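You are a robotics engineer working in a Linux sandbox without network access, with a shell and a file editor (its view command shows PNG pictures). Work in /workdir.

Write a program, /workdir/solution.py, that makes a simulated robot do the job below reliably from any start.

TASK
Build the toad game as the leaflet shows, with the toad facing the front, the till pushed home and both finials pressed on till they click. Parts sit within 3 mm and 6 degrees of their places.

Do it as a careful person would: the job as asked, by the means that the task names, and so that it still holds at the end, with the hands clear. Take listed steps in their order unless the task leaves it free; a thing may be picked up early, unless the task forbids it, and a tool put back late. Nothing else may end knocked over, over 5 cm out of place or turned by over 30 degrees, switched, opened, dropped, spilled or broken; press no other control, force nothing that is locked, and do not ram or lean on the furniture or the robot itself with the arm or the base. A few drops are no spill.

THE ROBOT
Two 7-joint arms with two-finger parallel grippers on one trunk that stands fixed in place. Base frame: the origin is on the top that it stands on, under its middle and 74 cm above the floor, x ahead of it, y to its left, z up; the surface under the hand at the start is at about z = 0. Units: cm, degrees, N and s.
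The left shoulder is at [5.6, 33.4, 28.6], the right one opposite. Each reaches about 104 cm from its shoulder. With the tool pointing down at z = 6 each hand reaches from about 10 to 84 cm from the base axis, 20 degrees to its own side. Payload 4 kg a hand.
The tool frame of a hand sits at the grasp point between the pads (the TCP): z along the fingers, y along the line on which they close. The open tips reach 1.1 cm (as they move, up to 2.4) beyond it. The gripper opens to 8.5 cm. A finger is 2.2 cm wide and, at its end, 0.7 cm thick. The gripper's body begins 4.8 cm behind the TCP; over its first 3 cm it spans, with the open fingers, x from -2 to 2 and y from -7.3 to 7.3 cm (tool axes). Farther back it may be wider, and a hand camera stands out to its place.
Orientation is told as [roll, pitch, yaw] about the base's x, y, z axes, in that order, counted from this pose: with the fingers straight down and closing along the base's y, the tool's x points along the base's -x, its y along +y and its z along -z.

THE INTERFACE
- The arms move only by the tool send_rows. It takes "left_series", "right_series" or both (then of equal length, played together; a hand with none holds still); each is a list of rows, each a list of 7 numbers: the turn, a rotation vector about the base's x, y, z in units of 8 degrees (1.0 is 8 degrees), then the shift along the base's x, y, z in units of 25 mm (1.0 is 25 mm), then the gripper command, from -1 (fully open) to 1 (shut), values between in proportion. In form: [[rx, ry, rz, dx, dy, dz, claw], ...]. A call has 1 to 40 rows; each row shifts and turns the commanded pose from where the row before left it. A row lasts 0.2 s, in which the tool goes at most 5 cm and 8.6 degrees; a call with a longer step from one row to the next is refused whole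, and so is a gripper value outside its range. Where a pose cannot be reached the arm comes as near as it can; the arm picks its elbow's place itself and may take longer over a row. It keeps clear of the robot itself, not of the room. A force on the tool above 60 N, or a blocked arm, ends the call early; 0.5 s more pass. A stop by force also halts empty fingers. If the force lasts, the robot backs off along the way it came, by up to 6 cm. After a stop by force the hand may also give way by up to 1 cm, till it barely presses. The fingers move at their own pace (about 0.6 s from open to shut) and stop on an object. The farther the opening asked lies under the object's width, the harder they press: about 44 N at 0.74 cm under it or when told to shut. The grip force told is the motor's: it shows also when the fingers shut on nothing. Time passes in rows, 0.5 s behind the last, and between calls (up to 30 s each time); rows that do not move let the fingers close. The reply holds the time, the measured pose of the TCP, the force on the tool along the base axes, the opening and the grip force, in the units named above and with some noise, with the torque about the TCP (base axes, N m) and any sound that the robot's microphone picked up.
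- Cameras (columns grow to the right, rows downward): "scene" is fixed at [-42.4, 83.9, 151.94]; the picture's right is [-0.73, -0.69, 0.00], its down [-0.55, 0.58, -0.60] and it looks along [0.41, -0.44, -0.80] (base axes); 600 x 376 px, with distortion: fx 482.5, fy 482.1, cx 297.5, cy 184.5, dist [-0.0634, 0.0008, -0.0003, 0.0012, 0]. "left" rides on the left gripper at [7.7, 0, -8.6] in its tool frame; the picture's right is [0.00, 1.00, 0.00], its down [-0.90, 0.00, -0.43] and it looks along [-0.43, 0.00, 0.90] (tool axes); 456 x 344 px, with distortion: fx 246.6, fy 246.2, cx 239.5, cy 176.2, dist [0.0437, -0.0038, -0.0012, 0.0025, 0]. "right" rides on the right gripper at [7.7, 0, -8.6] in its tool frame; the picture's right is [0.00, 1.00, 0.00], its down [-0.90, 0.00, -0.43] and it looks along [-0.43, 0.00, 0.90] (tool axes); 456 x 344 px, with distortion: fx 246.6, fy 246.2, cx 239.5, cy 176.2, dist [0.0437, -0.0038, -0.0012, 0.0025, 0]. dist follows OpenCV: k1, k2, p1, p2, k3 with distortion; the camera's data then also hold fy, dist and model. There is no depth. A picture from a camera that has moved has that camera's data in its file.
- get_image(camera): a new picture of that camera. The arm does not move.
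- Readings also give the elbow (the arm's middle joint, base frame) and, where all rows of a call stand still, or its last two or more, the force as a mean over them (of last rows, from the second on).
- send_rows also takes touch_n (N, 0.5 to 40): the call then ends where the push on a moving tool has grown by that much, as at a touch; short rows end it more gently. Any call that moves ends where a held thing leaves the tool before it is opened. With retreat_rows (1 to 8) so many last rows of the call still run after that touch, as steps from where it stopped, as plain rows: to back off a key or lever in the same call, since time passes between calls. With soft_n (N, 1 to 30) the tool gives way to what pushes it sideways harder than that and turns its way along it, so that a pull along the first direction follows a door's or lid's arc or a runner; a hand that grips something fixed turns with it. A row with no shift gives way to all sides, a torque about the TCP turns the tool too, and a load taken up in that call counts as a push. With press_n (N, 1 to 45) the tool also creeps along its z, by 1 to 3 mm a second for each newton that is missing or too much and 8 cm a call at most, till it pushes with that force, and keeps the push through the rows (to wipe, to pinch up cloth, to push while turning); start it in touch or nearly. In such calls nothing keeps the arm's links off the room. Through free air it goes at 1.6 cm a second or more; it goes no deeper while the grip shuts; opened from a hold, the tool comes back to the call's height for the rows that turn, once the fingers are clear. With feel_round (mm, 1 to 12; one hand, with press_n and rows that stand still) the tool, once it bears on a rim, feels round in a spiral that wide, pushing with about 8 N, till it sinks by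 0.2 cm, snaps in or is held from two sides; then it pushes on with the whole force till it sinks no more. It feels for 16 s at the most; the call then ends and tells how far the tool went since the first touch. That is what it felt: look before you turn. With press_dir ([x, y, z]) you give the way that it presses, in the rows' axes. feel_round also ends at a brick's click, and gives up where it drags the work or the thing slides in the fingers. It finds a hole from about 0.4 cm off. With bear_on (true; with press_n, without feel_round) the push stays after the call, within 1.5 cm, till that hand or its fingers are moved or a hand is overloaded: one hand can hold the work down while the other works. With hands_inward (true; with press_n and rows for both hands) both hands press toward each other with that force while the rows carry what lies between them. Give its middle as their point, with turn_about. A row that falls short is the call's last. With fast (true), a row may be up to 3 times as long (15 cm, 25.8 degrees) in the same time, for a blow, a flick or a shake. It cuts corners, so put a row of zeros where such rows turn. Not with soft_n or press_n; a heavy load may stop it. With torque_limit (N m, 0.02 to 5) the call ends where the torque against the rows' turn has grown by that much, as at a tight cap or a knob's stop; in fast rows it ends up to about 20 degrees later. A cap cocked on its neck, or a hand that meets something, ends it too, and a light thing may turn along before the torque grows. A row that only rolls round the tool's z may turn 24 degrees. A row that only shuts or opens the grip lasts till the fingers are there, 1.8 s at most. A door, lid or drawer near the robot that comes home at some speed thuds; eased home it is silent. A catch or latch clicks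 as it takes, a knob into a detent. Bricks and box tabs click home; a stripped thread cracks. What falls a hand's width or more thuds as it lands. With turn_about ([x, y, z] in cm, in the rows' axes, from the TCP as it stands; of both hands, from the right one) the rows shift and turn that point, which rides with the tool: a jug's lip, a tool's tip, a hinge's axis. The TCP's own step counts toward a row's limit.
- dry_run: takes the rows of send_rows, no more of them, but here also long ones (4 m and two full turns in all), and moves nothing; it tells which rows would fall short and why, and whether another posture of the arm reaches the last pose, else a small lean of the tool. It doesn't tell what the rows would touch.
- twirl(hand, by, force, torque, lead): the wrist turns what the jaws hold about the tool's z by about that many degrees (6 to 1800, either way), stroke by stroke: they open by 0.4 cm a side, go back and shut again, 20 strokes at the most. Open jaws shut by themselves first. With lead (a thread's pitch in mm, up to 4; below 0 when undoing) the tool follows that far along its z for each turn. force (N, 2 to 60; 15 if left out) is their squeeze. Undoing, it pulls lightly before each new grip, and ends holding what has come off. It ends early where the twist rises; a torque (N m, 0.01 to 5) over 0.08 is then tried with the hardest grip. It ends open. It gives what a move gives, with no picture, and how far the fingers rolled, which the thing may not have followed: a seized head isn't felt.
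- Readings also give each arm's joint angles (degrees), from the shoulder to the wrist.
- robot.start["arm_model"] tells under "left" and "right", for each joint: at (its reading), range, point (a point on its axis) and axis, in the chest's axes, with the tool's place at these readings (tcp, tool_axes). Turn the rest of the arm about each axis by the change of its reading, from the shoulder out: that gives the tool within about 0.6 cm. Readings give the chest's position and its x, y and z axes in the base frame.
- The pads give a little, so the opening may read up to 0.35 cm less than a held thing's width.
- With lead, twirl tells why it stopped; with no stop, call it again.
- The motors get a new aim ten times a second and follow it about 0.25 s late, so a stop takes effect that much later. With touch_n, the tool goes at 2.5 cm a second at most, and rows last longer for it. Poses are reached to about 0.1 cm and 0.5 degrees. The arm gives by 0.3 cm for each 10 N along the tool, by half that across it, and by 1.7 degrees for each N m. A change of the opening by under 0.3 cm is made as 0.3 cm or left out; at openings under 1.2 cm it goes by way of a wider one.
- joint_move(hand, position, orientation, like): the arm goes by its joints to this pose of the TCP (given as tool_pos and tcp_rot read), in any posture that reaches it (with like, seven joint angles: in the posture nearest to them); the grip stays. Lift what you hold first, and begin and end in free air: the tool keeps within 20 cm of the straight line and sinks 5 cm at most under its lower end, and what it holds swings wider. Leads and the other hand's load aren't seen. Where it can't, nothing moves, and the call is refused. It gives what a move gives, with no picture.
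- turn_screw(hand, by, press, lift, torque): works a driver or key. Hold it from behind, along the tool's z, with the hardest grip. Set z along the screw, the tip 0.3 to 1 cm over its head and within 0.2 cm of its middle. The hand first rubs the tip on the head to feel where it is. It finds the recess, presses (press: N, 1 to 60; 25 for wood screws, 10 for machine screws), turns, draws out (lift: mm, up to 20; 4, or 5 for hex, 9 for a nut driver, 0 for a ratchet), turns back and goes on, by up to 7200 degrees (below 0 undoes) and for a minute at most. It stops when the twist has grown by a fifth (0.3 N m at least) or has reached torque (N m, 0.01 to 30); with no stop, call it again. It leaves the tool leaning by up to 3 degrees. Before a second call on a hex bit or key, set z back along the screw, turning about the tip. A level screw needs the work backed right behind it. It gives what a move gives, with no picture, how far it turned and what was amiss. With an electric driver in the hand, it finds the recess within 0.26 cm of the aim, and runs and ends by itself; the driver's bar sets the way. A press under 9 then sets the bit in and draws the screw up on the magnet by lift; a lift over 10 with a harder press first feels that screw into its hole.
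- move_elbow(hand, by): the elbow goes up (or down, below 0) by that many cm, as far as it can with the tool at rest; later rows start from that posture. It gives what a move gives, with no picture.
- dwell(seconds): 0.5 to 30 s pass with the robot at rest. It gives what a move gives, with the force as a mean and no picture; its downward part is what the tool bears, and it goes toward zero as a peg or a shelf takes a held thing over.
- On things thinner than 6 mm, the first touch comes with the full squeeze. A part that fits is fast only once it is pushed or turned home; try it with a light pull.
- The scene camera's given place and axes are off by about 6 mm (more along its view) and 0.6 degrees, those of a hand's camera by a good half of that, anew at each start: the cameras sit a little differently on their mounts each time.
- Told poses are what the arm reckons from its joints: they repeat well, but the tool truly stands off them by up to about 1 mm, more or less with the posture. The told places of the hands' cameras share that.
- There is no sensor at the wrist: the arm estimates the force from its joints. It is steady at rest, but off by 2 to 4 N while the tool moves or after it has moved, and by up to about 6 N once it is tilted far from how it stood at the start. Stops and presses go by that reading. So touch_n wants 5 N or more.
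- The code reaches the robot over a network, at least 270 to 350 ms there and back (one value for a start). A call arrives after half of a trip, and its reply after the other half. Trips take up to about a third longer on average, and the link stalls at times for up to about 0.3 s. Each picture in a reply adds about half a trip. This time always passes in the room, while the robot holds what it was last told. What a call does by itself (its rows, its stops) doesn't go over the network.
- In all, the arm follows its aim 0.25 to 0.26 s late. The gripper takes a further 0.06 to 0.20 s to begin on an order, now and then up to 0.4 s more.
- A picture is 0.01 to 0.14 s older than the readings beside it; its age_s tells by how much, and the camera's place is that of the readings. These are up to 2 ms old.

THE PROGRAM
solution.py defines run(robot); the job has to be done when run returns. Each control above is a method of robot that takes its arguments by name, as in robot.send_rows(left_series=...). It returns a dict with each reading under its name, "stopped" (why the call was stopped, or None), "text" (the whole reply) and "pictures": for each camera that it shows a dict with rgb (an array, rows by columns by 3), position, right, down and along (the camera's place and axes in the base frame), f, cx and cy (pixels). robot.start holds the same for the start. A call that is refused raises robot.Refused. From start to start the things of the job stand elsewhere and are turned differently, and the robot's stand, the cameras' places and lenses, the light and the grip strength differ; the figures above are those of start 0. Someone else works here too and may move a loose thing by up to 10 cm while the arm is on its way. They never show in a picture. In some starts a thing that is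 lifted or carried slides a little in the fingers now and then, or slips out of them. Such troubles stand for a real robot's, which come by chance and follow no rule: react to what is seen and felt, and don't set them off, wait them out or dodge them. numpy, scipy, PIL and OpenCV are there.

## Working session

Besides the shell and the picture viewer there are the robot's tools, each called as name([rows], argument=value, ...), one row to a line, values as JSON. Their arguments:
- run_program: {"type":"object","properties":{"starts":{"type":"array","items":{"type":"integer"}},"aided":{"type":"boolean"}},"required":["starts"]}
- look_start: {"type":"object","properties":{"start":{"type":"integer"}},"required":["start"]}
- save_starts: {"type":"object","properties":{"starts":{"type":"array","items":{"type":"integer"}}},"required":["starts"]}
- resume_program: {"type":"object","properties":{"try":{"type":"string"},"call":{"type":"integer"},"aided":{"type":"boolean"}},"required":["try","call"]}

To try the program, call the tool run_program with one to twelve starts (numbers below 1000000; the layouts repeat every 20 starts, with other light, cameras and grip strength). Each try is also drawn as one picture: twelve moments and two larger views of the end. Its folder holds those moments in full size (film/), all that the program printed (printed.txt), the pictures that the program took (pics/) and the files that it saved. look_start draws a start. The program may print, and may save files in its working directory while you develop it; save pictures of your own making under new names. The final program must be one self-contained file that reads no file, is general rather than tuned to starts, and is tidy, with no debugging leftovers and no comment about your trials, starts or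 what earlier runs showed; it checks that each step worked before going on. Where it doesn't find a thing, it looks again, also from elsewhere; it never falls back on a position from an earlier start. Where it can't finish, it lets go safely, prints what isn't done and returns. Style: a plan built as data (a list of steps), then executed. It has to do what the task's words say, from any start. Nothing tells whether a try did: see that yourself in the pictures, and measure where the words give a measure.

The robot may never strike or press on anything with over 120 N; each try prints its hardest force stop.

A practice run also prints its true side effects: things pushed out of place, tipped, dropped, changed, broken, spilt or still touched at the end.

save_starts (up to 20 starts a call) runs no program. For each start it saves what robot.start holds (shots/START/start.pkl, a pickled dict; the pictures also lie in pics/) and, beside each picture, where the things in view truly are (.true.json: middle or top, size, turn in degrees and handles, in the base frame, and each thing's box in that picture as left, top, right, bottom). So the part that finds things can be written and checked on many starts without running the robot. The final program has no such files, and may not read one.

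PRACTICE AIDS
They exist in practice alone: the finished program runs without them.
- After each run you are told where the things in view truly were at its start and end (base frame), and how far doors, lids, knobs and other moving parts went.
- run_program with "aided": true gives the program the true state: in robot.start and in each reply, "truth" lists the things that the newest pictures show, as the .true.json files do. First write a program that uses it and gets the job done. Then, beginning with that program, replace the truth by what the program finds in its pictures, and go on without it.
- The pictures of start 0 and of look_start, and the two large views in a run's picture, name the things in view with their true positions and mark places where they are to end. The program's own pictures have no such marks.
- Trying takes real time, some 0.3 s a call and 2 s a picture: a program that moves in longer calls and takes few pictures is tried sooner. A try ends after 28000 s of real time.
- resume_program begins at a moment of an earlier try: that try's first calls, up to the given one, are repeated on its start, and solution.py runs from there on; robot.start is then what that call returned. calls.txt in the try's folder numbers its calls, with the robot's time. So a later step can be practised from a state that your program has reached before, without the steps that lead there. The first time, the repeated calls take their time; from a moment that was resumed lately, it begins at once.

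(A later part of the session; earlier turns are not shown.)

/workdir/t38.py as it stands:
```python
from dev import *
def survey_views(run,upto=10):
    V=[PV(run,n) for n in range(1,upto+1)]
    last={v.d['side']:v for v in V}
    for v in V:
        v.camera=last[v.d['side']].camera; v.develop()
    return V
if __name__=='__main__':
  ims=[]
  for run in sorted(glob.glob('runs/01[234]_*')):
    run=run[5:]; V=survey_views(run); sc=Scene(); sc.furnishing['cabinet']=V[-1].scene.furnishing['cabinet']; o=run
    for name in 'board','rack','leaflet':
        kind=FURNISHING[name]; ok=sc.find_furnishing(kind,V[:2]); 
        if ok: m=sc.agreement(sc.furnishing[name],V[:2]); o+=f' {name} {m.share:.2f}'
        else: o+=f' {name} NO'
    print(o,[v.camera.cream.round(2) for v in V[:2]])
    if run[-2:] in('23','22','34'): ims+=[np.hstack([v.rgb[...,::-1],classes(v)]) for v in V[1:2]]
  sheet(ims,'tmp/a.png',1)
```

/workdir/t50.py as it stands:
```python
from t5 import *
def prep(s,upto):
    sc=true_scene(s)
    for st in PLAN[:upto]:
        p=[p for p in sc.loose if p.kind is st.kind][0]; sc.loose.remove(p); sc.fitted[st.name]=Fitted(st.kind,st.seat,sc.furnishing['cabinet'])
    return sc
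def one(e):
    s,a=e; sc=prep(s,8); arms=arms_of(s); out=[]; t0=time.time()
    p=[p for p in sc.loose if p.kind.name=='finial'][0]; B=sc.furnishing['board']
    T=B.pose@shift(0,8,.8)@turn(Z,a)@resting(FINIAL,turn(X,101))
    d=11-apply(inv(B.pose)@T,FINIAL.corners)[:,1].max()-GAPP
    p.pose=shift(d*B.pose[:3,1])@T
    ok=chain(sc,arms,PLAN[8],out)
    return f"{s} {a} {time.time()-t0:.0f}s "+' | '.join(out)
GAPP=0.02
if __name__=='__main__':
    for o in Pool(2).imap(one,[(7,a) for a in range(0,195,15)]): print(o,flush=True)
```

```bash
cd /workdir && cat src/o_build.py
```

```text
MOST_TRIES = 14


class Builder(Workshop):
    """Carries out the steps of a plan."""

    def __init__(self, robot, plan):
        super().__init__(robot)
        self.plan, self.doubted = plan, set()
        self.actions = {"set in": self.set_in, "slide down": self.slide_down, "slide in": self.slide_in,
                        "press down": partial(self.press, forces=[12]), "click on": partial(self.press, forces=[25, 45]),
                        "push home": self.push_home}

    def planner(self, part, step, cabinet=None):
        return Planner(self.scene, self.arms, part, step, self.scene.cabinet if cabinet is None else cabinet)

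    @property
    def holder(self):
        return next((arm for arm in self.arms if arm.part), None)

    def undone(self):
        return [step for step in self.plan if step.name not in self.scene.fitted or not self.scene.fitted[step.name].fast]

    def build(self):
        """Works through the plan. It is done when a last look shows every part in its seat."""
        tries = Counter()
        while max(tries.values(), default=0) < MOST_TRIES:
            step = next(iter(self.undone()), None)
            name = step.name if step else "last look"
            try:
                if any(thing.lost for thing in [*self.scene.loose, self.scene.furnishing["cabinet"]]):
                    self.regain()
                    continue
                if step:
                    self.advance(step)
                else:
                    self.review()
                    if not self.undone():
                        return
            except (Setback, self.robot.Refused) as setback:
                print(f"{name}: {setback}")
            tries[name] += 1

    def advance(self, step):
        """Brings a step on by one carry, or makes its part fast once it is in."""
        if step.name in self.scene.fitted:
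            self.actions[step.finish](step)
            self.scene.fitted[step.name].fast = True
        elif arm := self.holder or self.fetch(step):
            try:
                self.deliver(arm, step)
            except Askew as setback:
                print(f"{step.name}: {setback}")
                self.set_aside(self.holder)

    def withdraw(self):
        """Lets go of what is still held and takes the hands clear."""
        if self.holder:
            with suppress(Setback, self.robot.Refused):
                self.set_aside(self.holder)
        for arm in self.arms * 2:
            with suppress(Setback, self.robot.Refused):
                self.park(arm)

    # Checking the work

    def regain(self):
        """Finds again what has been moved or has fallen. A fall may have hit the game, or ended in a seat."""
        scene, cabinet = self.scene, self.scene.furnishing["cabinet"]
        if cabinet.lost:
            self.find_cabinet()
        if scene.fitted and any(part.lost and length(part.middle[:2] - cabinet.middle[:2]) < 14 + part.shape.radius
                                and part.middle[2] > DECK for part in scene.loose):
            self.review()
        places = [part.middle for part in scene.loose if part.lost]
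        scene.loose = [part for part in scene.loose if not part.lost]
        self.search(places)
        for step, part in itertools.product(self.plan, list(scene.loose)):
            seated = any(within(part.pose @ twin, cabinet.pose @ step.seat, 0.25, 6) for twin in part.kind.twins)
            if seated and part.kind is step.kind and step.name not in {*scene.fitted, *self.doubted}:
                scene.seat_part(step.name, part, step.seat, not step.finish)
                self.doubted.add(step.name)

    def review(self):
        """Looks the game over from both sides of its front."""
        scene, cabinet = self.scene, self.scene.furnishing["cabinet"]
        views = self.views_round(self.looker(cabinet.middle), cabinet.middle, 28,
                                 heading(cabinet.pose[:3, 1]) + np.array([-45, 45]))
        self.inspect(views)
        offsets = scene.offsets(views)
        for step in filter(lambda step: step.name in offsets, self.plan):
            if step.insert == "slide in":
                scene.fitted[step.name].fast = offsets[step.name][1] > -0.2
            elif step.insert == "set in" and length(offsets[step.name]) > 0.5:
                scene.unseat(step.name)

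    def inspect(self, views):
        """Strikes from the fitted parts those that the views don't show in their seats."""
        for view in views:
            self.track_cabinet(view)
        for name, part in list(self.scene.fitted.items()):
            if self.scene.gone(part, views):
                self.scene.unseat(name)

    # Taking and leaving parts

    def fetch(self, step):
        """Picks up a part for a step and gives the arm that holds it; or prepares for that and gives None."""
        parts = [part for part in self.scene.loose if part.kind is step.kind]
        on_game = [part for part in parts if self.scene.ground(part.middle) == DECK]
        planners = [self.planner(part, step) for part in on_game or parts]
        if not planners:
            return self.search()
        if not planners[0].can_seat():
            return self.make_room(planners[0].part, step)
        for carries in 1, 2, 3:
            if carry := cheapest(planner.carry(planner.part.pose, carries) for planner in planners):
                with self.scene.attempt(carry.arm, carry.source.pose @ carry.grip.tool):
                    self.pick_up(carry)
                return carry.arm
        return self.nudge(planners[0])

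    def pick_up(self, carry):
        arm, part, grip, opening = carry.arm, carry.part, carry.grip, carry.source.opening
        part.pose = carry.source.pose
        tool = part.pose @ grip.tool
        out, obstacles = way_out(tool), self.scene.bodies()
        back = next((back for back in (8, 10, 12, 15) if room([shift(back * out) @ tool], OPEN, obstacles) > 0.4), 18)
        self.give_turn(arm)
        arm.opening = OPEN
        self.transit(arm, shift(back * out) @ tool)
        self.confirm(part, arm.look())
        tool = part.pose @ grip.tool
        tips = apply(tool, gripper_shapes(round(opening, 1))[0].corners)
        above = min(np.max(apply(part.pose, part.shape.corners) @ out) - np.min(tips @ out) + 0.6, 8)
        arm.set_fingers(opening)
        arm.close_in(shift(above * out) @ tool)
        arm.feel(tool, 0.5, TOUCH + 1)
        if arm.at(tool, 0.25):
            arm.set_fingers(SHUT)
        closed = arm.tool
        if arm.fits(grip):
            arm.glide(shift(2.5 * out) @ arm.sent, 0.7)
            if arm.gap > EMPTY and not arm.fits(grip):
                arm.feel(closed)
        if not arm.fits(grip):
            part.lost = True
            arm.set_fingers(opening)
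            arm.move(8 * out)
            raise Setback(f"the fingers didn't get hold of the {part.kind.name}")
        arm.part, arm.grip = part, grip._replace(tool=grip.tool @ shift(apply(inv(tool), closed[:3, 3]) * (1, 0, 1)))
        arm.move(5 * Z, 1.5)

    def confirm(self, part, view):
        """Measures a part from close by, and makes sure that it and its neighbours haven't been moved."""
        before = part.middle
        for other in self.scene.loose:
            other.lost = length(other.middle - before) < 16 and self.scene.gone(other, [view])
        support = self.scene.refine(part, [view])
        moved = length(part.middle - before) > 0.6
        part.lost |= support < (0.45 if moved else 0.2)
        if moved or any(other.lost for other in self.scene.loose):
            raise Setback("a part isn't where it was seen")

    def deliver(self, arm, step):
        """Takes the part in a hand to its seat, or to where it can be taken anew."""
        part = arm.part
        if "red" in part.kind.colours and not arm.grip.rough:
            self.track_part(arm, arm.look())
        planner = self.planner(part, step)
        target = next(filter(None, (planner.onward(arm, arm.grip, carries) for carries in (1, 2, 3))), None)
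        if not target:
            raise Askew(f"the {part.kind.name} can't be brought on as it is held")
        if target.place != "seat":
            return (self.set_down if target.place == "table" else self.hand_over)(arm, target)
        seat = inv(self.scene.cabinet) @ target.pose
        self.give_turn(arm)
        with self.scene.attempt(arm, target.pose @ arm.grip.tool):
            self.actions[step.insert](arm, step, seat)
        self.scene.seat_part(step.name, part, seat, not step.finish)
        self.release(arm, target.opening)
        if step.insert == "slide in":
            arm.move(-2 * self.scene.cabinet[:3, 1], 0.8)
        arm.move(3 * Z, 0.8)
        arm.go(raised(arm.sent, OVER_GAME))
        arm.set_fingers(OPEN)
        self.inspect([arm.look()])

    def release(self, arm, opening):
        arm.part = None
        arm.set_fingers(opening)

    def set_aside(self, arm):
        target = self.planner(arm.part, None).riddance(arm, arm.grip)
        if not target:
            raise Setback("there is no place to set the part down")
        self.set_down(arm, target)

    def set_down(self, arm, target):
        part, tool = arm.part, target.pose @ arm.grip.tool
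        self.give_turn(arm)
        self.transit(arm, shift(0, 0, 2 + part.shape.radius) @ tool)
        arm.feel(shift(0, 0, -0.8) @ tool, 0.5)
        part.lost = True
        self.release(arm, target.opening)
        arm.move(7 * way_out(tool), 1.5)
        self.explore(part.middle)
        self.search([part.middle])

    def hand_over(self, giver, target):
        """Holds a part out, and lets go of it once the other hand has it."""
        def aside(arm, tool):
            return shift(0, 14 * arm.outward, 0) @ tool @ shift(0, 0, -8)

        part, taker = giver.part, giver.other
        self.give_turn(giver)
        self.transit(giver, target.pose @ giver.grip.tool)
        part.pose = part.pose @ target.twin
        taker.opening, taker.parked = OPEN, False
        self.transit(taker, aside(taker, part.pose @ target.grip.tool))
        taker.go(part.pose @ target.grip.tool @ shift(0, 0, -8), 2)
        seen, _ = settle(part, [taker.look()], (0.3, 0.3, 0.3, 3, 3, 3), hands([giver.tool], giver.gap))
        tool = seen @ target.grip.tool
        taker.set_fingers(target.opening)
        taker.feel(tool, 0.5, TOUCH + 3)
        if taker.at(tool, 0.4):
            taker.set_fingers(SHUT)
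        if taker.fits(target.grip):
            self.release(giver, giver.gap + 1.6)
            taker.part, taker.grip = part, target.grip
        idle = giver if taker.part else taker
        idle.set_fingers(max(idle.opening, target.opening))
        clear = aside(idle, idle.sent)
        idle.go(idle.sent @ shift(0, 0, -8), 1.5)
        idle.go(clear)
        self.park(idle)
        if idle is taker:
            raise Askew(f"the {part.kind.name} couldn't be handed over")

    # Bringing parts into their seats

    def aim(self, arm, seat, offset):
        """The tool's pose that puts the part in its seat, but for an offset in the cabinet's frame."""
        return self.scene.cabinet @ shift(offset) @ seat @ arm.grip.tool

    def sight(self, arm, follow=True):
        view = arm.look()
        self.track_cabinet(view)
        if not arm.fits(arm.grip):
            raise Askew(f"the {arm.part.kind.name} has shifted in the fingers")
        if follow and "red" in arm.part.kind.colours:
            self.track_part(arm, view)

    def short_by(self, arm, seat, back=Z):
        """How far each corner of the part in the hand still is from its seat, along a direction of the cabinet."""
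        part = inv(self.scene.cabinet) @ arm.tool @ inv(arm.grip.tool)
        return (apply(part, arm.part.shape.corners) - apply(seat, arm.part.shape.corners)) @ back

    def set_in(self, arm, step, seat):
        """Lowers a small part into its socket or onto its pin. A touch on the rim tells how deep it then has to go."""
        gate = step.gates[0][2]
        self.transit(arm, self.aim(arm, seat, max(gate + 2, 18.5 - seat[2, 3]) * Z))
        for side in 1, -1, 1:
            self.sight(arm)
            beside = side * np.array(step.beside)
            arm.go(self.aim(arm, seat, beside + (gate + 1.6) * Z))
            arm.feel(self.aim(arm, seat, beside + (gate - 0.7) * Z))
            slid = self.short_by(arm, seat).mean() - gate
            if -0.4 < slid < 1.4:
                arm.grip = arm.grip._replace(tool=arm.grip.tool @ shift(slid * arm.tool[2, :3]))
                arm.move(GAP * Z)
                self.sight(arm)
                arm.close_in(self.aim(arm, seat, (gate + GAP) * Z))
                arm.feel(self.aim(arm, seat, -0.4 * Z))
                if self.short_by(arm, seat).mean() > 0.28:
                    arm.press(10, feel_round=2)
                    arm.feel(shift(0, 0, -gate - 1) @ arm.sent)
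                if self.short_by(arm, seat).mean() < 0.28:
                    return
            arm.move(2.5 * Z, 1)
        raise Askew(f"the {step.name} won't go in")

    def slide_down(self, arm, step, seat):
        """Threads a wall's ends into their grooves and slides it down to the deck."""
        leaning = seat @ turn(Y, 1 - len(step.gates))       # a side wall's top keeps off the tall groove's bottom
        self.transit(arm, self.aim(arm, leaning, step.gates[0] + 3.5 * Z))
        self.sight(arm)
        for gate in step.gates:
            if not any(self.thread(arm, leaning, gate, width) for width in (0.12, 0.18, 0.18, 0.25)):
                raise Askew(f"the {step.name} won't enter its grooves")
        for _ in range(4):
            arm.feel(self.aim(arm, seat, -0.8 * Z), 0.5, TOUCH + 2)
            left = self.short_by(arm, seat).mean()
            if left < 2.2:
                return
            arm.glide(self.aim(arm, seat, (left + 0.5) * Z), 0.4, touch_n=2 * TOUCH)
            self.sight(arm)
        raise Askew(f"the {step.name} sticks in its grooves")

    def thread(self, arm, seat, gate, width):
        """Wriggles a wall's foot down into the mouths of its grooves; backs out if it won't enter."""
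        arm.feel(self.aim(arm, seat, gate + 1.1 * Z), 0.5)
        self.sight(arm)
        arm.go(self.aim(arm, seat, gate + 0.4 * Z))
        angles, heights = np.linspace(0, 10 * np.pi, 40), np.linspace(0.3, -0.8, 40)
        wriggles = [shift(width * np.sin(a), width * np.cos(a), 0) @ turn(Z, 3.5 * width * np.sin(1.4 * a)) for a in angles]
        arm.play([self.aim(arm, seat @ wriggle, gate + height * Z) for wriggle, height in zip(wriggles, heights)],
                 touch_n=TOUCH + 3)
        arm.feel(self.aim(arm, seat, gate - 1.6 * Z))
        self.sight(arm, follow=gate[2] > 5)     # lower down, the posts hide the wall's end
        depth = gate[2] - self.short_by(arm, seat)
        if depth.min() < 0.8:
            arm.move((depth.max() + 1.1) * Z, 0.7)
        return depth.min() >= 0.8

    def slide_in(self, arm, step, seat):
        """Lines the till up before its opening and slides it nearly home."""
        for rise in 0, 0, -0.25, 0.25:
            gate = step.gates[0] + rise * Z
            self.transit(arm, self.aim(arm, seat, gate - GAP * Y + 14 * Z))
            self.sight(arm)
            arm.go(self.aim(arm, seat, gate - GAP * Y + 2 * Z))
            self.track_part(arm, arm.look())
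            try:
                if self.enter(arm, seat, gate):
                    arm.feel(self.aim(arm, seat, (0, -AJAR, 0.1)), 0.4, TOUCH + 5)
                    with suppress(Setback):
                        self.track_cabinet(arm.look())
                    if self.short_by(arm, seat, -Y).mean() < 2.5:
                        return
            finally:
                if arm.part and self.short_by(arm, seat, -Y).mean() >= 2.5:
                    arm.glide(self.aim(arm, seat, gate - GAP * Y), 0.5)
        raise Askew("the till won't go in")

    def enter(self, arm, seat, gate):
        """Leads one corner of the till into the opening, lays it against the side and swings the other in."""
        cocked = seat @ about((5, 6, 0), turn(Z, 4))
        for pose, offset, guarded in ((cocked, (-0.3, -GAP, 0), True), (cocked, (-0.3, 0.45, 0), True),
                                      (cocked, (0.17, 0.45, 0), False), (seat, (0.15, 0.45, 0), True),
                                      (seat, (0.03, 1.6, 0), True)):
            goal = self.aim(arm, pose, gate + offset)
            arm.feel(goal, 0.25) if guarded else arm.glide(goal, 0.15)
            if not arm.at(goal, 0.3, 1.5):
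                return False
        self.sight(arm)
        return self.short_by(arm, seat, -Y).mean() < -gate[1] - 1

    def bring_fingertips(self, poses, lift):
        """Takes the handier arm's shut fingers to above the easiest of some poses; gives that arm and pose."""
        obstacles = self.scene.bodies()
        arm, pose = min(itertools.product(self.arms, poses), key=lambda pair: (
            pair[0].strain(pair[1]) + 2 * pair[0].parked + apart(pair[0].tool, pair[1])[1] / 90
            - 20 * room([shift(0, 0, 0.3) @ pair[1]], SHUT, obstacles, 0.2)))
        self.give_turn(arm)
        arm.opening = SHUT
        self.transit(arm, shift(0, 0, lift) @ pose)
        return arm, pose

    def press(self, step, forces):
        """Presses on a part with the shut fingers, harder till it clicks. A touch then tells whether it is down."""
        top = crown(*self.scene.fitted[step.name]) + fingertip(SHUT) * Z
        arm, pressing = self.bring_fingertips([shift(top) @ turn(Z, yaw) @ DOWN for yaw in range(0, 360, 30)], 3)
        arm.set_fingers(SHUT)

        def height():
            arm.feel(shift(0, 0, -0.7) @ pressing)
            return (arm.tool - pressing)[2, 3]

        found = height()
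        for force in forces if found > -0.4 else []:
            heard = arm.press(force, 6)
            found = height()
            if "snap" in heard or "click" in heard:
                break
        arm.glide(shift(0, 0, 1.5) @ arm.sent, 1)
        arm.go(raised(arm.sent, OVER_GAME))
        if abs(found) > 0.3:
            self.scene.unseat(step.name)
            self.doubted.add(step.name)
            raise Setback("it doesn't sit at the height of its seat")

    def push_home(self, step):
        """Pushes on the till's knob with the shut fingers, a little past where it is home."""
        till = self.scene.fitted[step.name].pose
        inward = till[:3, 1]
        arm, start = self.bring_fingertips([till @ shift(0, -6.3, 0.8 + fingertip(SHUT)) @ turn(Z, yaw) @ DOWN
                                            for yaw in (-90, 90)], 10)
        arm.go(start, 0.5, touch_n=TOUCH + 3)
        arm.glide(shift(2.9 * inward) @ start, 0.25, touch_n=30)
        arm.move(-1.5 * inward, 0.8)
        arm.go(raised(arm.sent, OVER_GAME))

    # Making room

    def nudge(self, planner):
        """Pushes a part that can't be gripped where it lies a little way off."""
        push, planner.part.lost = planner.nudging(), True
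        if not push:
            raise Setback("the part can't be reached")
        self.give_turn(push.arm)
        push.arm.opening = SHUT
        self.transit(push.arm, shift(0, 0, 8) @ push.tool)
        push.arm.feel(push.tool, 0.5)
        push.arm.glide(shift(push.way) @ raised(push.tool, push.arm.tool[2, 3]), 0.25, touch_n=TOUCH + 3)
        push.arm.glide(shift(-0.15 * push.way) @ push.arm.sent)
        push.arm.move(8 * Z, 1.5)

    def make_room(self, till, step):
        """Pushes the cabinet back a little, if something stands in the till's way."""
        scene = self.scene
        for distance in np.arange(1, 4.6, 0.5):
            planner = self.planner(till, step, scene.cabinet @ shift(0, distance, 0))
            if clearance([Body(CABINET, planner.cabinet)], planner.around, 1) > 0.3 and planner.can_seat():
                break
        else:
            raise Setback("there is no room at the seat")
        pushers = [(arm, scene.cabinet @ shift(0, -10.1, 4.7 + fingertip(OPEN)) @ turn(Z, yaw) @ DOWN)
                   for arm in self.arms for yaw in (-90, 90)]
        arm, tool = min(pushers, key=lambda pusher: pusher[0].strain(pusher[1]) + pusher[0].parked
                        - 10 * room([shift(-0.8 * scene.cabinet[:3, 1]) @ pusher[1]], OPEN, planner.around))
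        inward = scene.cabinet[:3, 1]
        self.give_turn(arm)
        arm.opening = OPEN
        self.transit(arm, shift(10 * Z - 0.8 * inward) @ tool)
        self.track_cabinet(arm.look())
        arm.go(shift(-0.8 * inward) @ tool, 0.5, touch_n=TOUCH + 3)
        arm.glide(shift((distance + 0.2) * inward) @ tool, 0.3, touch_n=25)
        arm.move(-0.8 * inward)
        arm.move(10 * Z)
        scene.furnishing["cabinet"].lost = True


def run(robot):
    builder = Builder(robot, PLAN)
    try:
        builder.survey()
        builder.build()
    except (Setback, robot.Refused) as setback:
        print(f"Giving up: {setback}")
    builder.withdraw()
    undone = [step.name for step in builder.undone()]
    print("Not done: " + ", ".join(undone) if undone else "The toad game is built.")
```

```bash
cd /workdir && cat t78.py t77.py t71.py dev.py
```

```text
from t50 import *
from collections import Counter
def pinches(shape, pose):
    points, middle = apply(pose, shape.skin), apply(pose, shape.middle)
    for yaw, lean, side, reach in itertools.product(range(0, 360, 15), (0, -25, 25), (0, -0.9, 0.9), (0.2, 1)):
        frame = shift(middle) @ turn(Z, yaw) @ turn(Y, lean) @ DOWN @ shift(side, 0, reach)
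        local = apply(inv(frame), points)
        local = local[(np.abs(local[:, 0]) < 1) & (local[:, 2] < 0)]
        if len(local) and (width := np.ptp(local[:, 1])) < OPEN - 0.5:
            near, far = (local[way * local[:, 1] > np.max(way * local[:, 1]) - 0.06, ::2] for way in (-1, 1))
            if length(near[:, None] - far).min() < 0.15 * width and max(near[:, 1].min(), far[:, 1].min()) < -0.3:
                yield Grip(inv(pose) @ frame @ shift(0, local[:, 1].max() - width / 2, -fingertip(width)), width, abs(side) + 1 - reach, True)
@lru_cache(None)
def downs(name):
    sh=KINDS[name].shape
    g=np.random.default_rng(0).uniform(sh.low,sh.high,(60000,3)); com=g[sh.distance(g)<0].mean(0)
    H=ConvexHull(sh.corners); V=sh.corners[H.vertices]-com
    D=unit(np.random.default_rng(1).normal(size=(200,3))); h=lambda D:(D@V.T).max(1)
    for s in np.geomspace(.08,.002,300):
        E=unit(D+s*np.random.normal(size=D.shape)); k=h(E)<h(D); D[k]=E[k]
    return D
def scatter(k,i):
    rng=np.random.default_rng(k*100+i); s=k%20; sc=prep(s,i); kind=PLAN[i].kind
    ps=[p for p in sc.loose if p.kind is kind]; p=ps[0]; a=p.middle; b=apply(sc.cabinet@PLAN[i].seat,kind.shape.middle)
    for _ in range(2000):
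        at=a+(b-a)*rng.uniform()**1.5+rng.normal(size=3)*4; at[2]=sc.ground(at)
        p.pose=shift(at)@turn(Z,rng.uniform(0,360))@resting(kind.shape,align(downs(kind.name)[rng.integers(200)],-Z))
        if clearance([Body(kind.shape,shift(0,0,.1)@p.pose)],sc.bodies(p),1)>.05 and clearance([p],[Body(STAND,SAME)],1)>0: break
    return s,sc,p
def one(e):
    k,i=e; s,sc,p=scatter(k,i); arms=arms_of(s); P=Planner(sc,arms,p,PLAN[i],sc.cabinet); t0=time.time()
    where={0:'table',.8:'tray',DECK:'deck'}[sc.ground(p.middle)]
    if any(P.carry(p.pose,n) for n in (1,2,3)): return p.kind.name,where,'plan',k
    if any(P.hold(arm,p.pose@w,g) for arm in arms for g in p.kind.grips for w in p.kind.twins): return p.kind.name,where,'listed',k
    a=any(P.hold(arm,p.pose,g) for g in pinches(*p) for arm in arms); b=P.nudging() is not None
    return p.kind.name,where,'pinch'*a+'nudge'*b or 'STUCK',k
if __name__=='__main__':
    R=Pool(2).map(one,[(k,i) for k in range(int(sys.argv[2])) for i in eval(sys.argv[1])],1)
    for n in sorted({r[:2] for r in R}): print(n,dict(Counter(r[2] for r in R if r[:2]==n)),[r[3] for r in R if r[:2]==n and r[2]=='STUCK'])
from t73 import *
from t5 import arms_of
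def stuck(run,a):
    c=[c for c in cases(run) if c[1]==a][0]; V,sc=load_case(c)
    n,pose,level=pickle.load(open(f'tmp/found_{run}_{a}.pkl','rb'))[0]; p=Thing(KINDS[n],pose,level); sc.loose.append(p)
    return sc,p,V
STUCK=[('017_start68',40),('017_start60',77),('017_start64',66),('017_start72',36),('017_start76',37),('017_start76',41),('017_start73',42),('017_start73',59),('017_start74',45)]
if __name__=='__main__':
  for run,a in STUCK:
    sc,p,V=stuck(run,a); arms=arms_of(0); step=[s for s in PLAN if s.kind is p.kind and s.name not in sc.fitted][-1]
    P=Planner(sc,arms,p,step,sc.cabinet); o=[]
    for arm in arms:
        for i,g in enumerate(p.kind.grips):
            h=cheapest(P.hold(arm,p.pose@w,g) for w in p.kind.twins)
            if h: o.append(f'{arm.side[0]}{i}:{h.cost:.1f}')
    t0=time.time(); c=[P.carry(p.pose,n) for n in (1,2,3)]; n=P.nudging()
    print(run,a,p.kind.name,p.middle.round(1),o,[x and round(x.cost,1) for x in c],n and (n.arm.side,n.way.round(1)),f'{time.time()-t0:.0f}s')
from dev import *
from multiprocessing import Pool
def toad_pose(t): return shift(t['centre'])@turn(Z,t['yaw'])@shift(-TOAD.middle)
def one(run):
    out=[]
    for f in sorted(glob.glob(f'runs/{run}/v*.pkl')):
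        d=pickle.load(open(f,'rb')); n=int(f[-7:-4])
        T=[t for t in d['truth'] if t['name']=='brass toad' and t['tilt']<3]
        if not T or not any(k in d['where'] for k in ('deliver<advance','views_round<review','pick_up')): continue
        fitted=[x[0] for x in d['fitted']]
        if 'deliver' in d['where'] and (fitted!=['toad'] or d['held']): continue
        if 'pick_up' in d['where'] and fitted: continue
        v=PV(run,n); sc=v.scene; th=sc.fitted.get('toad') or [p for p in sc.loose if p.kind.name=='toad'][0]
        base=th.pose if apart(th.pose,toad_pose(T[0]))[1]<45 else th.pose@HALF_TURN
        sc.fitted.pop('toad',None); sc.loose=[p for p in sc.loose if p is not th]
        r=[]
        for k in range(4):
            p=Thing(KINDS['toad'],base@turn(Z,90*k))
            if fitted: s=settle(p,[v],(0.1,0.1,0.05,0,0,2),sc.bodies(),(3,1.5))[1].support
            else: s=sc.refine(p,[v])
            m=sc.agreement(p,[v],0.2); r.append((m.score,s))
        r=np.array(r); out.append(f"{run[2:]} {n:3d} {d['where'][:8]} score {r[0,0]:.1f} {(r[1:,0]/r[0,0]).round(2)} sup {r[0,1]:.2f} {(r[1:,1]/r[0,1]).round(2)}")
    return out
if __name__=='__main__':
    for o in Pool(2).imap(one,[r[5:] for r in sorted(glob.glob('runs/01[67]_*'))]): print('\n'.join(o))
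import os,pickle,glob,json,sys,time
def load(*mods):
    for m in mods: exec(compile(open(f'/workdir/src/{m}.py').read(),m,'exec'),globals())
load('a_base','b_shape','c_models','c2_parts','d_view','e_scene','k_kin','l_arm','m_plan')
def pose_of(d,side):
    T=shift(d[side+'_tool_pos']); T[:3,:3]=Rotation.from_euler('xyz',d[side+'_tcp_rot'],degrees=True).as_matrix(); return T@DOWN
CAMS={}
def VW(run,n,cal=None):
    d=pickle.load(open(f'{run}/{n}.pkl','rb')); side,p=list(d['pictures'].items())[0]
    st=int(run.split('start')[-1])
    if (st,side) not in CAMS:
        f=f'{run}/start.pkl' if os.path.exists(f'{run}/start.pkl') else f'/workdir/shots/{st}/start.pkl'
        s0=pickle.load(open(f,'rb')); CAMS[st,side]=Camera(s0['pictures'][side],pose_of(s0,side))
    if cal is not None: CAMS[st,side].error=cal
    v=View(p,CAMS[st,side],d['last'][side+'_finger_gap'] if 'last' in d else 8.5)
    v.rgb=p['rgb']; v.name=n; v.side=side; return v
def contour(shape,pose,v,outer=False):
    e=shape.edges; eye=apply(inv(pose),v.pose[:3,3]); r=unit(eye-e.points)
    a=(r*e.first).sum(1); b=(r*e.second).sum(1); k=np.flatnonzero(a*b<0)
    k=k[shape.entry(eye,e.points[k])[0]>1-.05/length(eye-e.points[k])]
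    return k
def crop(v,bodies,centre,half,size=400,gain=.8):
    uv=v.project(np.array(centre,float)); h=half*246/apply(inv(v.pose),centre)[2]
    z=size/2/h; M=np.array([[z,0,size/2-z*uv[0]],[0,z,size/2-z*uv[1]]])
    im=cv2.warpAffine(v.rgb,M,(size,size),flags=cv2.INTER_CUBIC)[...,::-1]
    im=np.ascontiguousarray((255*np.clip(im/max(1,np.percentile(im,99.8)),0,1)**gain).astype(np.uint8))
    for sh,T in bodies:
        for p in v.project(apply(T,sh.edges.points[contour(sh,T,v)]))@M[:,:2].T+M[:,2]:
            cv2.circle(im,tuple(np.int32(p*8)),9,(255,40,0),-1,cv2.LINE_AA,3)
    cv2.putText(im,getattr(v,'name',''),(3,12),0,.45,(0,255,255),1); return im
def sheet(ims,out,cols=4):
    ims=list(ims)
    while len(ims)%cols: ims.append(ims[0]*0)
    cv2.imwrite(out,np.vstack([np.hstack(ims[i:i+cols]) for i in range(0,len(ims),cols)]))
SH={'toad game cabinet':CABINET,'back wall':BACK_WALL,'side wall':SIDE_WALL,'brass toad':TOAD,'brass mill':MILL,'brass bridge':BRIDGE,'score till':TILL,'brass finial':FINIAL,'toad game leaflet':LEAFLET,'brass parts board':BOARD}
def truth_bodies(things):
    out=[]
    for t in things:
        n=t['name']; sh=SH.get(n,RACK); R=turn(Z,t['yaw']+(90 if 'rack' in n else 0))
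        if 'finial' in n and t['tilt']>30: R=None
        if R is None: out.append((n,None,shift(t['centre']))); continue
        out.append((n,sh,shift(t['centre'])@R@shift(-sh.middle)))
    return out
def layout(s):
    th=[]
    for f in sorted(glob.glob(f'/workdir/shots/{s%20}/pics/*.true.json')):
        for t in json.load(open(f))['things']:
            if not any(u['name']==t['name'] and u['centre']==t['centre'] for u in th): th.append(t)
    return th
COL=dict(table=(40,60,110),wood=(120,170,220),brass=(0,255,255),cream=(220,255,220),green=(0,170,0),red=(60,0,255),paper=(255,200,200))
def classes(v):
    return np.uint8(np.clip(sum(v.chance[c][...,None]*np.array(k) for c,k in COL.items())*(.5+.5*v.open[...,None]),0,255))
class Fake:
    def __init__(s,st): s.start=pickle.load(open(f'/workdir/shots/{st}/start.pkl','rb'))
def true_scene(s):
    sc=Scene()
    for t in layout(s):
        n=t['name']; R=turn(Z,t['yaw']+(90 if 'rack' in n else 0))
        k=[k for k in [*FURNISHING.values(),*KINDS.values()] if k.name in n.replace('toad game','').replace('wall board','')][0]
        if 'finial' in n and t['tilt']>30: R=turn(Z,t['yaw']+90)@turn(X,t['tilt'])
        T=shift(t['centre'])@R@shift(-k.shape.middle)
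        if 'finial' in n and t['tilt']>30: T=shift(0,0,(0.8 if t['centre'][2]>1.6 else 0)-lowest(k.shape,T))@T
        if k.name in FURNISHING: sc.furnishing[k.name]=Thing(k,T)
        else: sc.loose.append(Thing(k,T))
    return sc

ALLK={**FURNISHING,**KINDS}
def PV(run,n):
    d=pickle.load(open(f'/workdir/runs/{run}/v{n:03d}.pkl','rb'))
    c=Camera.__new__(Camera); c.mount,c.error,c.cream=d['mount'],d['error'],d['cream']
    v=View(d['picture'],c,d['gap'],d.get('reading')); v.rgb=d['picture']['rgb']; v.name=str(n); v.d=d
    sc=Scene()
    for k,T in d['things']:
        if k in FURNISHING: sc.furnishing[k]=Thing(ALLK[k],T)
        else: sc.loose.append(Thing(ALLK[k],T))
    sc.fitted={(f[0] if len(f)>2 else i):Fitted(ALLK[f[-2]],f[-1],sc.furnishing['cabinet']) for i,f in enumerate(d['fitted'])}
    v.scene=sc; return v
def full(v,bodies=None,z=1.5,gain=.8):
    im=cv2.resize(v.rgb,None,fx=z,fy=z,interpolation=cv2.INTER_CUBIC)[...,::-1]
    im=np.ascontiguousarray((255*np.clip(im/max(1,np.percentile(im,99.8)),0,1)**gain).astype(np.uint8))
    for sh,T in (v.scene.bodies() if bodies is None else bodies):
        P=apply(T,sh.edges.points[contour(sh,T,v)]); P=P[(P-v.eye)@v.pose[:3,2]>1]
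        for p in (v.project(P)+.5)*z-.5:
            cv2.circle(im,tuple(np.int32(p*8)),9,(255,40,0),-1,cv2.LINE_AA,3)
    cv2.putText(im,v.name,(3,14),0,.55,(0,255,255),1); return im
```

```bash
cd /workdir && cp -r src src_018pre && cat t73.py t50.py t45.py t5.py t30.py && ls runs | tail -15
```

```text
from dev import *
import re
from multiprocessing import Pool
def cases(pattern):
    C=[]
    for run in sorted(glob.glob('runs/'+pattern)):
        L=open(run+'/log.txt').read().split('\n'); seen=set()
        for i,l in enumerate(L):
            m=re.search(r'EXPLORED views (\d+) (\d+)',l); f=m and re.search(r'FOUND ([a-z ]+) \[.*true \[\((\[.*\]), (\d+), (.*)\)\]',L[i+1])
            if f:
                c=eval(f[2]); k=(f[1],tuple(np.round(c)),int(f[3])//20)
                if k not in seen: seen.add(k); C.append((run[5:],int(m[1]),int(m[2]),f[1],np.array(c),int(f[3]),float(f[4])))
    return C
def load_case(c):
    run,a,b,name,centre,tilt,yaw=c
    V=[PV(run,n) for n in range(a,b+1)]; sc=V[-1].scene
    sc.loose=[p for p in sc.loose if not (p.kind.name==name and length(p.middle[:2]-centre[:2])<2.5)]
    if not any(k.name==name for k in sc.missing()):
        sc.loose.remove(min((p for p in sc.loose if p.kind.name==name),key=lambda p:length(p.middle-centre)))
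    return V,sc
def one(c):
    run,a,b,name,centre,tilt,yaw=c
    V,sc=load_case(c); n=len(sc.loose); t0=time.time()
    sc.find_parts(V,np.mean([v.tool[:3,3] for v in V],0),True)
    o=f'{run[2:]} {a} {name} {centre} t{tilt} y{yaw:.0f}: '
    for p in sc.loose[n:]:
        s=sc.refine(p,V); e=length(p.middle-centre); dt=slope(p.pose[:3,2])-tilt
        if name=='mill': dt=0
        dy=(heading(p.pose[:3,0])-yaw+180)%360-180
        o+=f"{'' if p.kind.name==name else p.kind.name} {'L' if p.level else 'T'} err {e:.2f} dt {dt:.0f} dy {dy:.0f} sup {s:.2f} {'BAD' if e>.45 or abs(dt)>8 else ''}"
    pickle.dump([(p.kind.name,p.pose,p.level) for p in sc.loose[n:]],open(f'tmp/found_{run}_{a}.pkl','wb'))
    return o+('' if sc.loose[n:] else 'NONE')+f' {time.time()-t0:.0f}s'
if __name__=='__main__':
    for o in Pool(2).imap(one,cases(sys.argv[1])): print(o,flush=True)
from t5 import *
def prep(s,upto):
    sc=true_scene(s)
    for st in PLAN[:upto]:
        p=[p for p in sc.loose if p.kind is st.kind][0]; sc.loose.remove(p); sc.fitted[st.name]=Fitted(st.kind,st.seat,sc.furnishing['cabinet'])
    return sc
def one(e):
    s,a=e; sc=prep(s,8); arms=arms_of(s); out=[]; t0=time.time()
    p=[p for p in sc.loose if p.kind.name=='finial'][0]; B=sc.furnishing['board']
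    T=B.pose@shift(0,8,.8)@turn(Z,a)@resting(FINIAL,turn(X,101))
    d=11-apply(inv(B.pose)@T,FINIAL.corners)[:,1].max()-GAPP
    p.pose=shift(d*B.pose[:3,1])@T
    ok=chain(sc,arms,PLAN[8],out)
    return f"{s} {a} {time.time()-t0:.0f}s "+' | '.join(out)
GAPP=0.02
if __name__=='__main__':
    for o in Pool(2).imap(one,[(7,a) for a in range(0,195,15)]): print(o,flush=True)
from t38 import *
from multiprocessing import Pool
def one(run):
    V=survey_views(run); sc=Scene(); sc.furnishing={'cabinet':V[-1].scene.furnishing['cabinet']}; tr=true_scene(int(run.split('start')[1])); t0=time.time()
    for name in 'board','rack','leaflet': sc.find_furnishing(FURNISHING[name],V[:2])
    out=run+' '+' '.join(f'{k[:3]}{length(sc.furnishing[k].middle-t.middle):.1f}' if k in sc.furnishing else k+' NO' for k,t in tr.furnishing.items())
    sets=[([V[1],V[4],V[5]],'rack'),([V[0],V[8],V[9]],'board')] if not run.endswith('23') else [([V[0],V[6],V[7]],'board')]
    for views,tray in sets: sc.find_parts(views,sc.furnishing[tray].middle)
    for t in tr.loose:
        c=[p for p in sc.loose if p.kind is t.kind and length(p.middle-t.middle)<1.5]
        if not c: out+=f' MISSING {t.kind.name}'; continue
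        p=c[0]; e=length(p.middle-t.middle); a=min(apart(p.pose@w,t.pose)[1] for w in t.kind.twins) if t.kind.name!='finial' else abs(slope(p.pose[:3,2])-slope(t.pose[:3,2]))
        if e>.35 or a>3: out+=f' {t.kind.name} {e:.2f}/{a:.0f}'
    return out+f' n={len(sc.loose)} {time.time()-t0:.0f}s'
if __name__=='__main__':
    for o in Pool(2).map(one,[r[5:] for r in sorted(glob.glob('runs/01[234]_*'))]): print(o)
from dev import *
from multiprocessing import Pool
def arms_of(s):
    r=Fake(s); arms=[Arm(r,'right'),Arm(r,'left')]; arms[1].parked=True; arms[0].other,arms[1].other=arms[::-1]; return arms
def chain(sc,arms,step,out,quiet=False):
    for k in range(5):
        Ps=[Planner(sc,arms,p,step,sc.cabinet) for p in sc.loose if p.kind is step.kind]
        if not Ps[0].can_seat():
            for d in np.arange(1,4.6,.5):
                P=Planner(sc,arms,Ps[0].part,step,sc.cabinet@shift(0,d,0))
                if clearance([Body(CABINET,P.cabinet)],P.around,1)>.3 and P.can_seat(): break
            else: out.append('NOROOM'); return
            sc.furnishing['cabinet'].pose=P.cabinet; out.append(f'SHIFT {d}'); continue
        for n in 1,2,3:
            if c:=cheapest(P.carry(P.part.pose,n) for P in Ps): break
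        if not c: out.append(f'{step.name}:NONE'); return
        P=[P for P in Ps if P.part is c.part][0]
        h=P.onward(c.arm,c.grip,n); lean=lambda h:slope(-(h.pose@c.grip.tool)[:3,2]); seated=h.place=='seat'
        gi=[i for i,g in enumerate(step.kind.grips) if g is c.grip][0]
        if not quiet or c.cost>3.2 or not seated: out.append(f"{step.name.split()[-1][:3]}:{c.arm.side[0]}g{gi}w{c.grip.width} {c.cost:.1f}"+(f'/{lean(c.source):.0f}>{lean(h):.0f}' if lean(c.source)+lean(h)>1 else '')+(f' o{c.source.opening-c.grip.width:.1f}' if c.source.opening-c.grip.width<1.5 else '')+('' if seated else f' {h.place}@{h.pose[:3,3].round()}'))
        for a in arms: a.parked=a is not c.arm
        if seated or h.place=='hand': sc.loose.remove(c.part); sc.fitted[step.name]=Fitted(step.kind,step.seat,sc.furnishing['cabinet']); return True
        m=apply(h.pose,step.kind.shape.middle)
        R=min((r[0] for r in step.kind.rests),key=lambda r:-r[2,:3]@h.pose[2,:3])
        c.part.pose=shift(*m[:2],0)@resting(step.kind.shape,align(h.pose[:3,:3]@R[2,:3],Z)@h.pose)
def one(s):
    sc=true_scene(s); arms=arms_of(s); out=[]; t0=time.time()
    for step in PLAN: chain(sc,arms,step,out,True)
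    return f"{s} {time.time()-t0:.0f}s "+' | '.join(out)
if __name__=='__main__':
    for o in Pool(2).imap(one,eval(sys.argv[1])): print(o,flush=True)
from dev import *
L=eval(sys.argv[1]); ov=len(sys.argv)<3
ims=[]
for r,n in L:
    v=PV(r if isinstance(r,str) else f'014_start{r}',n); v.name=f'{r}:{n}'; ims.append(full(v,None if ov else [],z=1.4))
sheet(ims,'tmp/a.png',2)
016_start52
016_start55
016_start59
017_start60
017_start61
017_start62
017_start64
017_start65
017_start68
017_start70
017_start72
017_start73
017_start74
017_start76
017_start78
```

```bash
cd /workdir && export OMP_NUM_THREADS=1 && timeout 560 python t45.py 2>&1 | tail -30
```

```text
012_start0 cab0.2 lea0.6 boa0.2 rac0.5 n=10 19s
012_start1 cab0.2 lea0.2 boa0.1 rac0.4 n=10 19s
012_start4 cab0.1 boa0.1 lea0.5 rac0.1 n=10 20s
013_start0 cab0.2 lea0.9 boa0.2 rac0.5 n=10 22s
013_start17 cab0.1 boa0.4 lea0.5 rac0.2 n=10 30s
013_start4 cab0.1 boa0.1 lea0.5 rac0.2 n=10 23s
013_start6 cab0.1 lea0.5 boa0.1 rac0.1 n=10 29s
014_start21 cab0.0 lea0.5 boa0.1 rac0.1 n=10 23s
014_start22 cab0.2 lea0.4 boa0.1 rac0.3 n=10 23s
014_start23 cab0.2 lea1.0 boa0.3 rac0.5 MISSING back wall MISSING side wall MISSING side wall n=7 15s
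014_start26 cab0.1 lea0.7 boa0.1 rac0.2 n=10 26s
014_start27 cab0.1 lea0.4 boa0.2 rac0.3 n=10 22s
014_start29 cab0.2 lea3.5 boa0.1 rac0.4 finial 0.18/7 n=10 19s
014_start30 cab0.2 lea1.7 boa0.3 rac0.2 n=10 27s
014_start32 cab0.1 lea0.6 boa0.3 n=10 23s
014_start34 cab0.1 lea0.3 n=10 21s
014_start36 cab0.1 rac0.1 lea0.5 boa0.2 n=10 24s
014_start38 cab0.1 lea0.6 rac0.8 boa0.1 n=10 23s
014_start39 cab0.1 lea0.6 boa0.2 rac0.1 n=10 21s
```

```bash
cd /workdir && export OMP_NUM_THREADS=1 && python t30.py "[('017_start60',77),('017_start64',66),('017_start72',36),('017_start76',37),('017_start73',42),('017_start68',40)]" x
```

```text
(no output)
```

View /workdir/tmp/a.png

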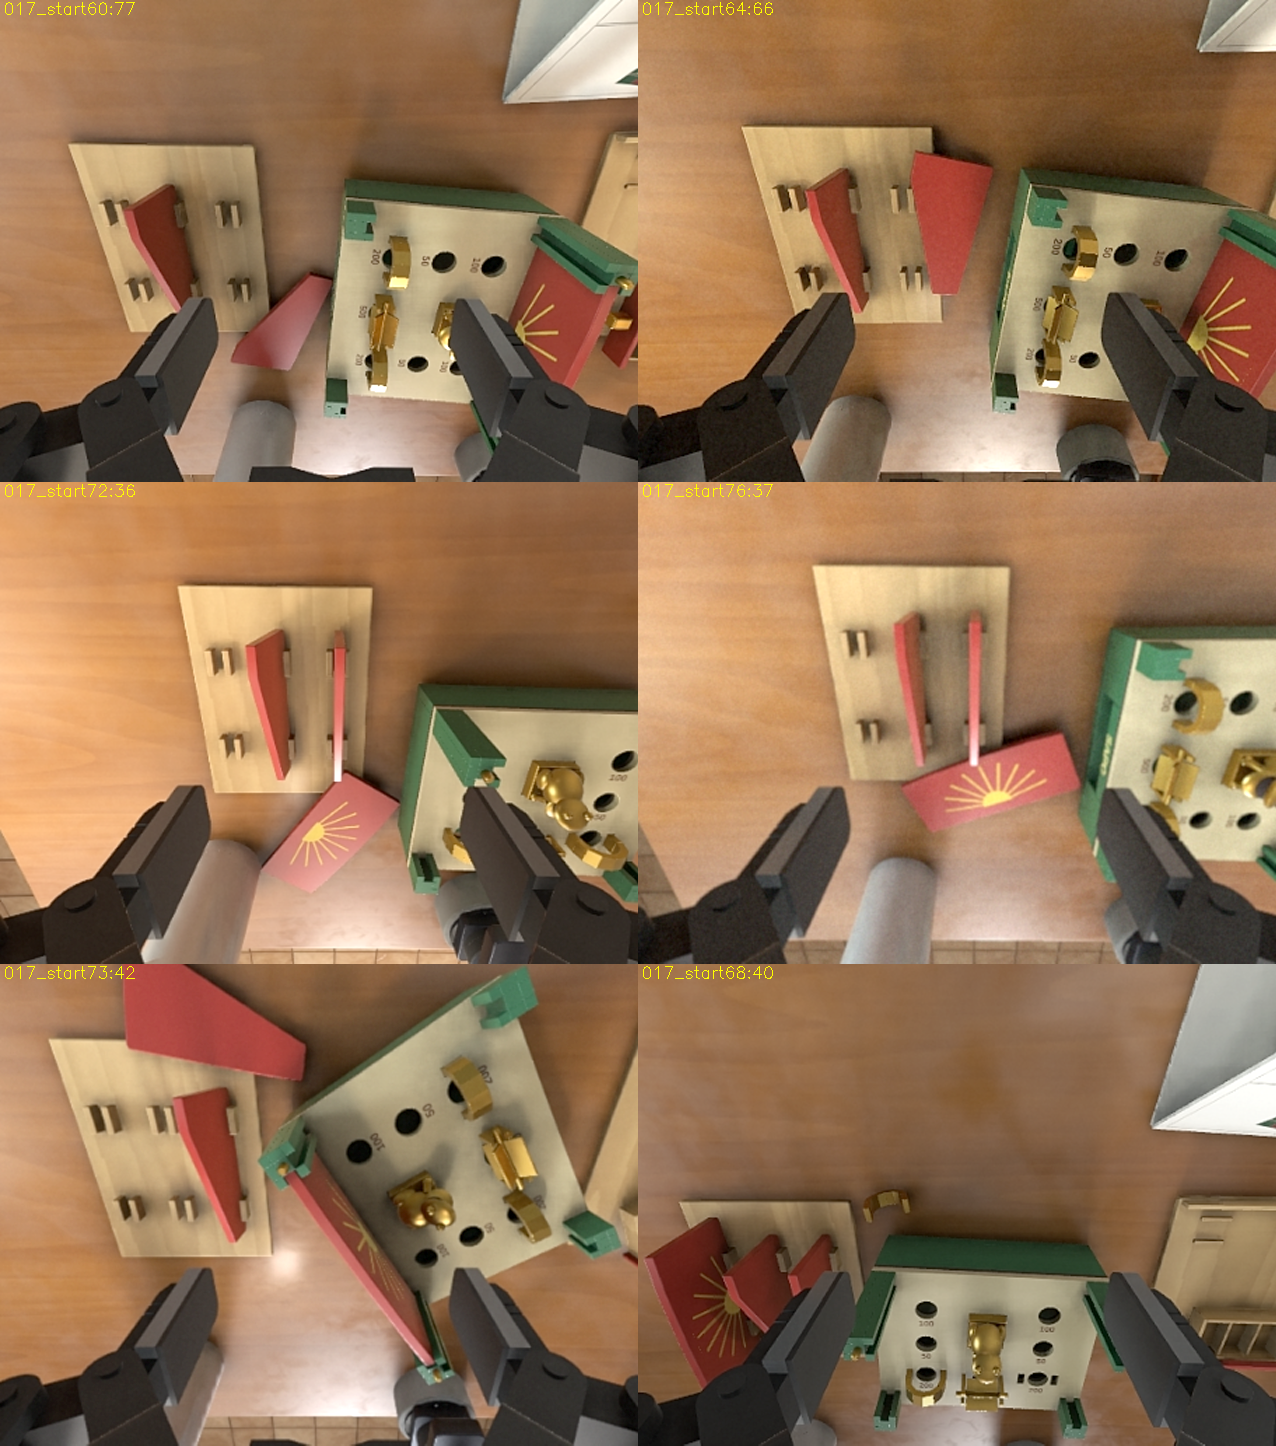

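```bash
cd /workdir && export OMP_NUM_THREADS=1 && timeout 570 python t77.py
```

```text
017_start68 40 bridge [45.3 16.4  1.8] ['r24:2.7', 'r25:2.7', 'l24:2.1', 'l25:2.1'] [None, None, None] None 1s
017_start60 77 side wall [25.2 29.4  1.2] [] [None, None, None] None 0s
017_start64 66 side wall [35.1 20.4  1.7] [] [None, None, None] ('left', array([-4.5,  0. ,  0. ])) 1s
017_start72 36 back wall [11.6 19.6  0.4] [] [None, None, None] None 0s
017_start76 37 back wall [22.8 21.7  1.2] [] [None, None, None] ('left', array([-3.9,  2.2,  0. ])) 1s
017_start76 41 back wall [20.9 21.8  1.1] [] [None, None, None] None 0s
017_start73 42 side wall [46.8 23.   1. ] [] [None, None, None] ('left', array([0. , 4.5, 0. ])) 1s
017_start73 59 side wall [46.1 24.8  1.1] [] [None, None, None] ('left', array([ 3.9, -2.3,  0. ])) 1s
017_start74 45 side wall [25.4 14.1  4.5] [] [None, None, None] None 0s
```

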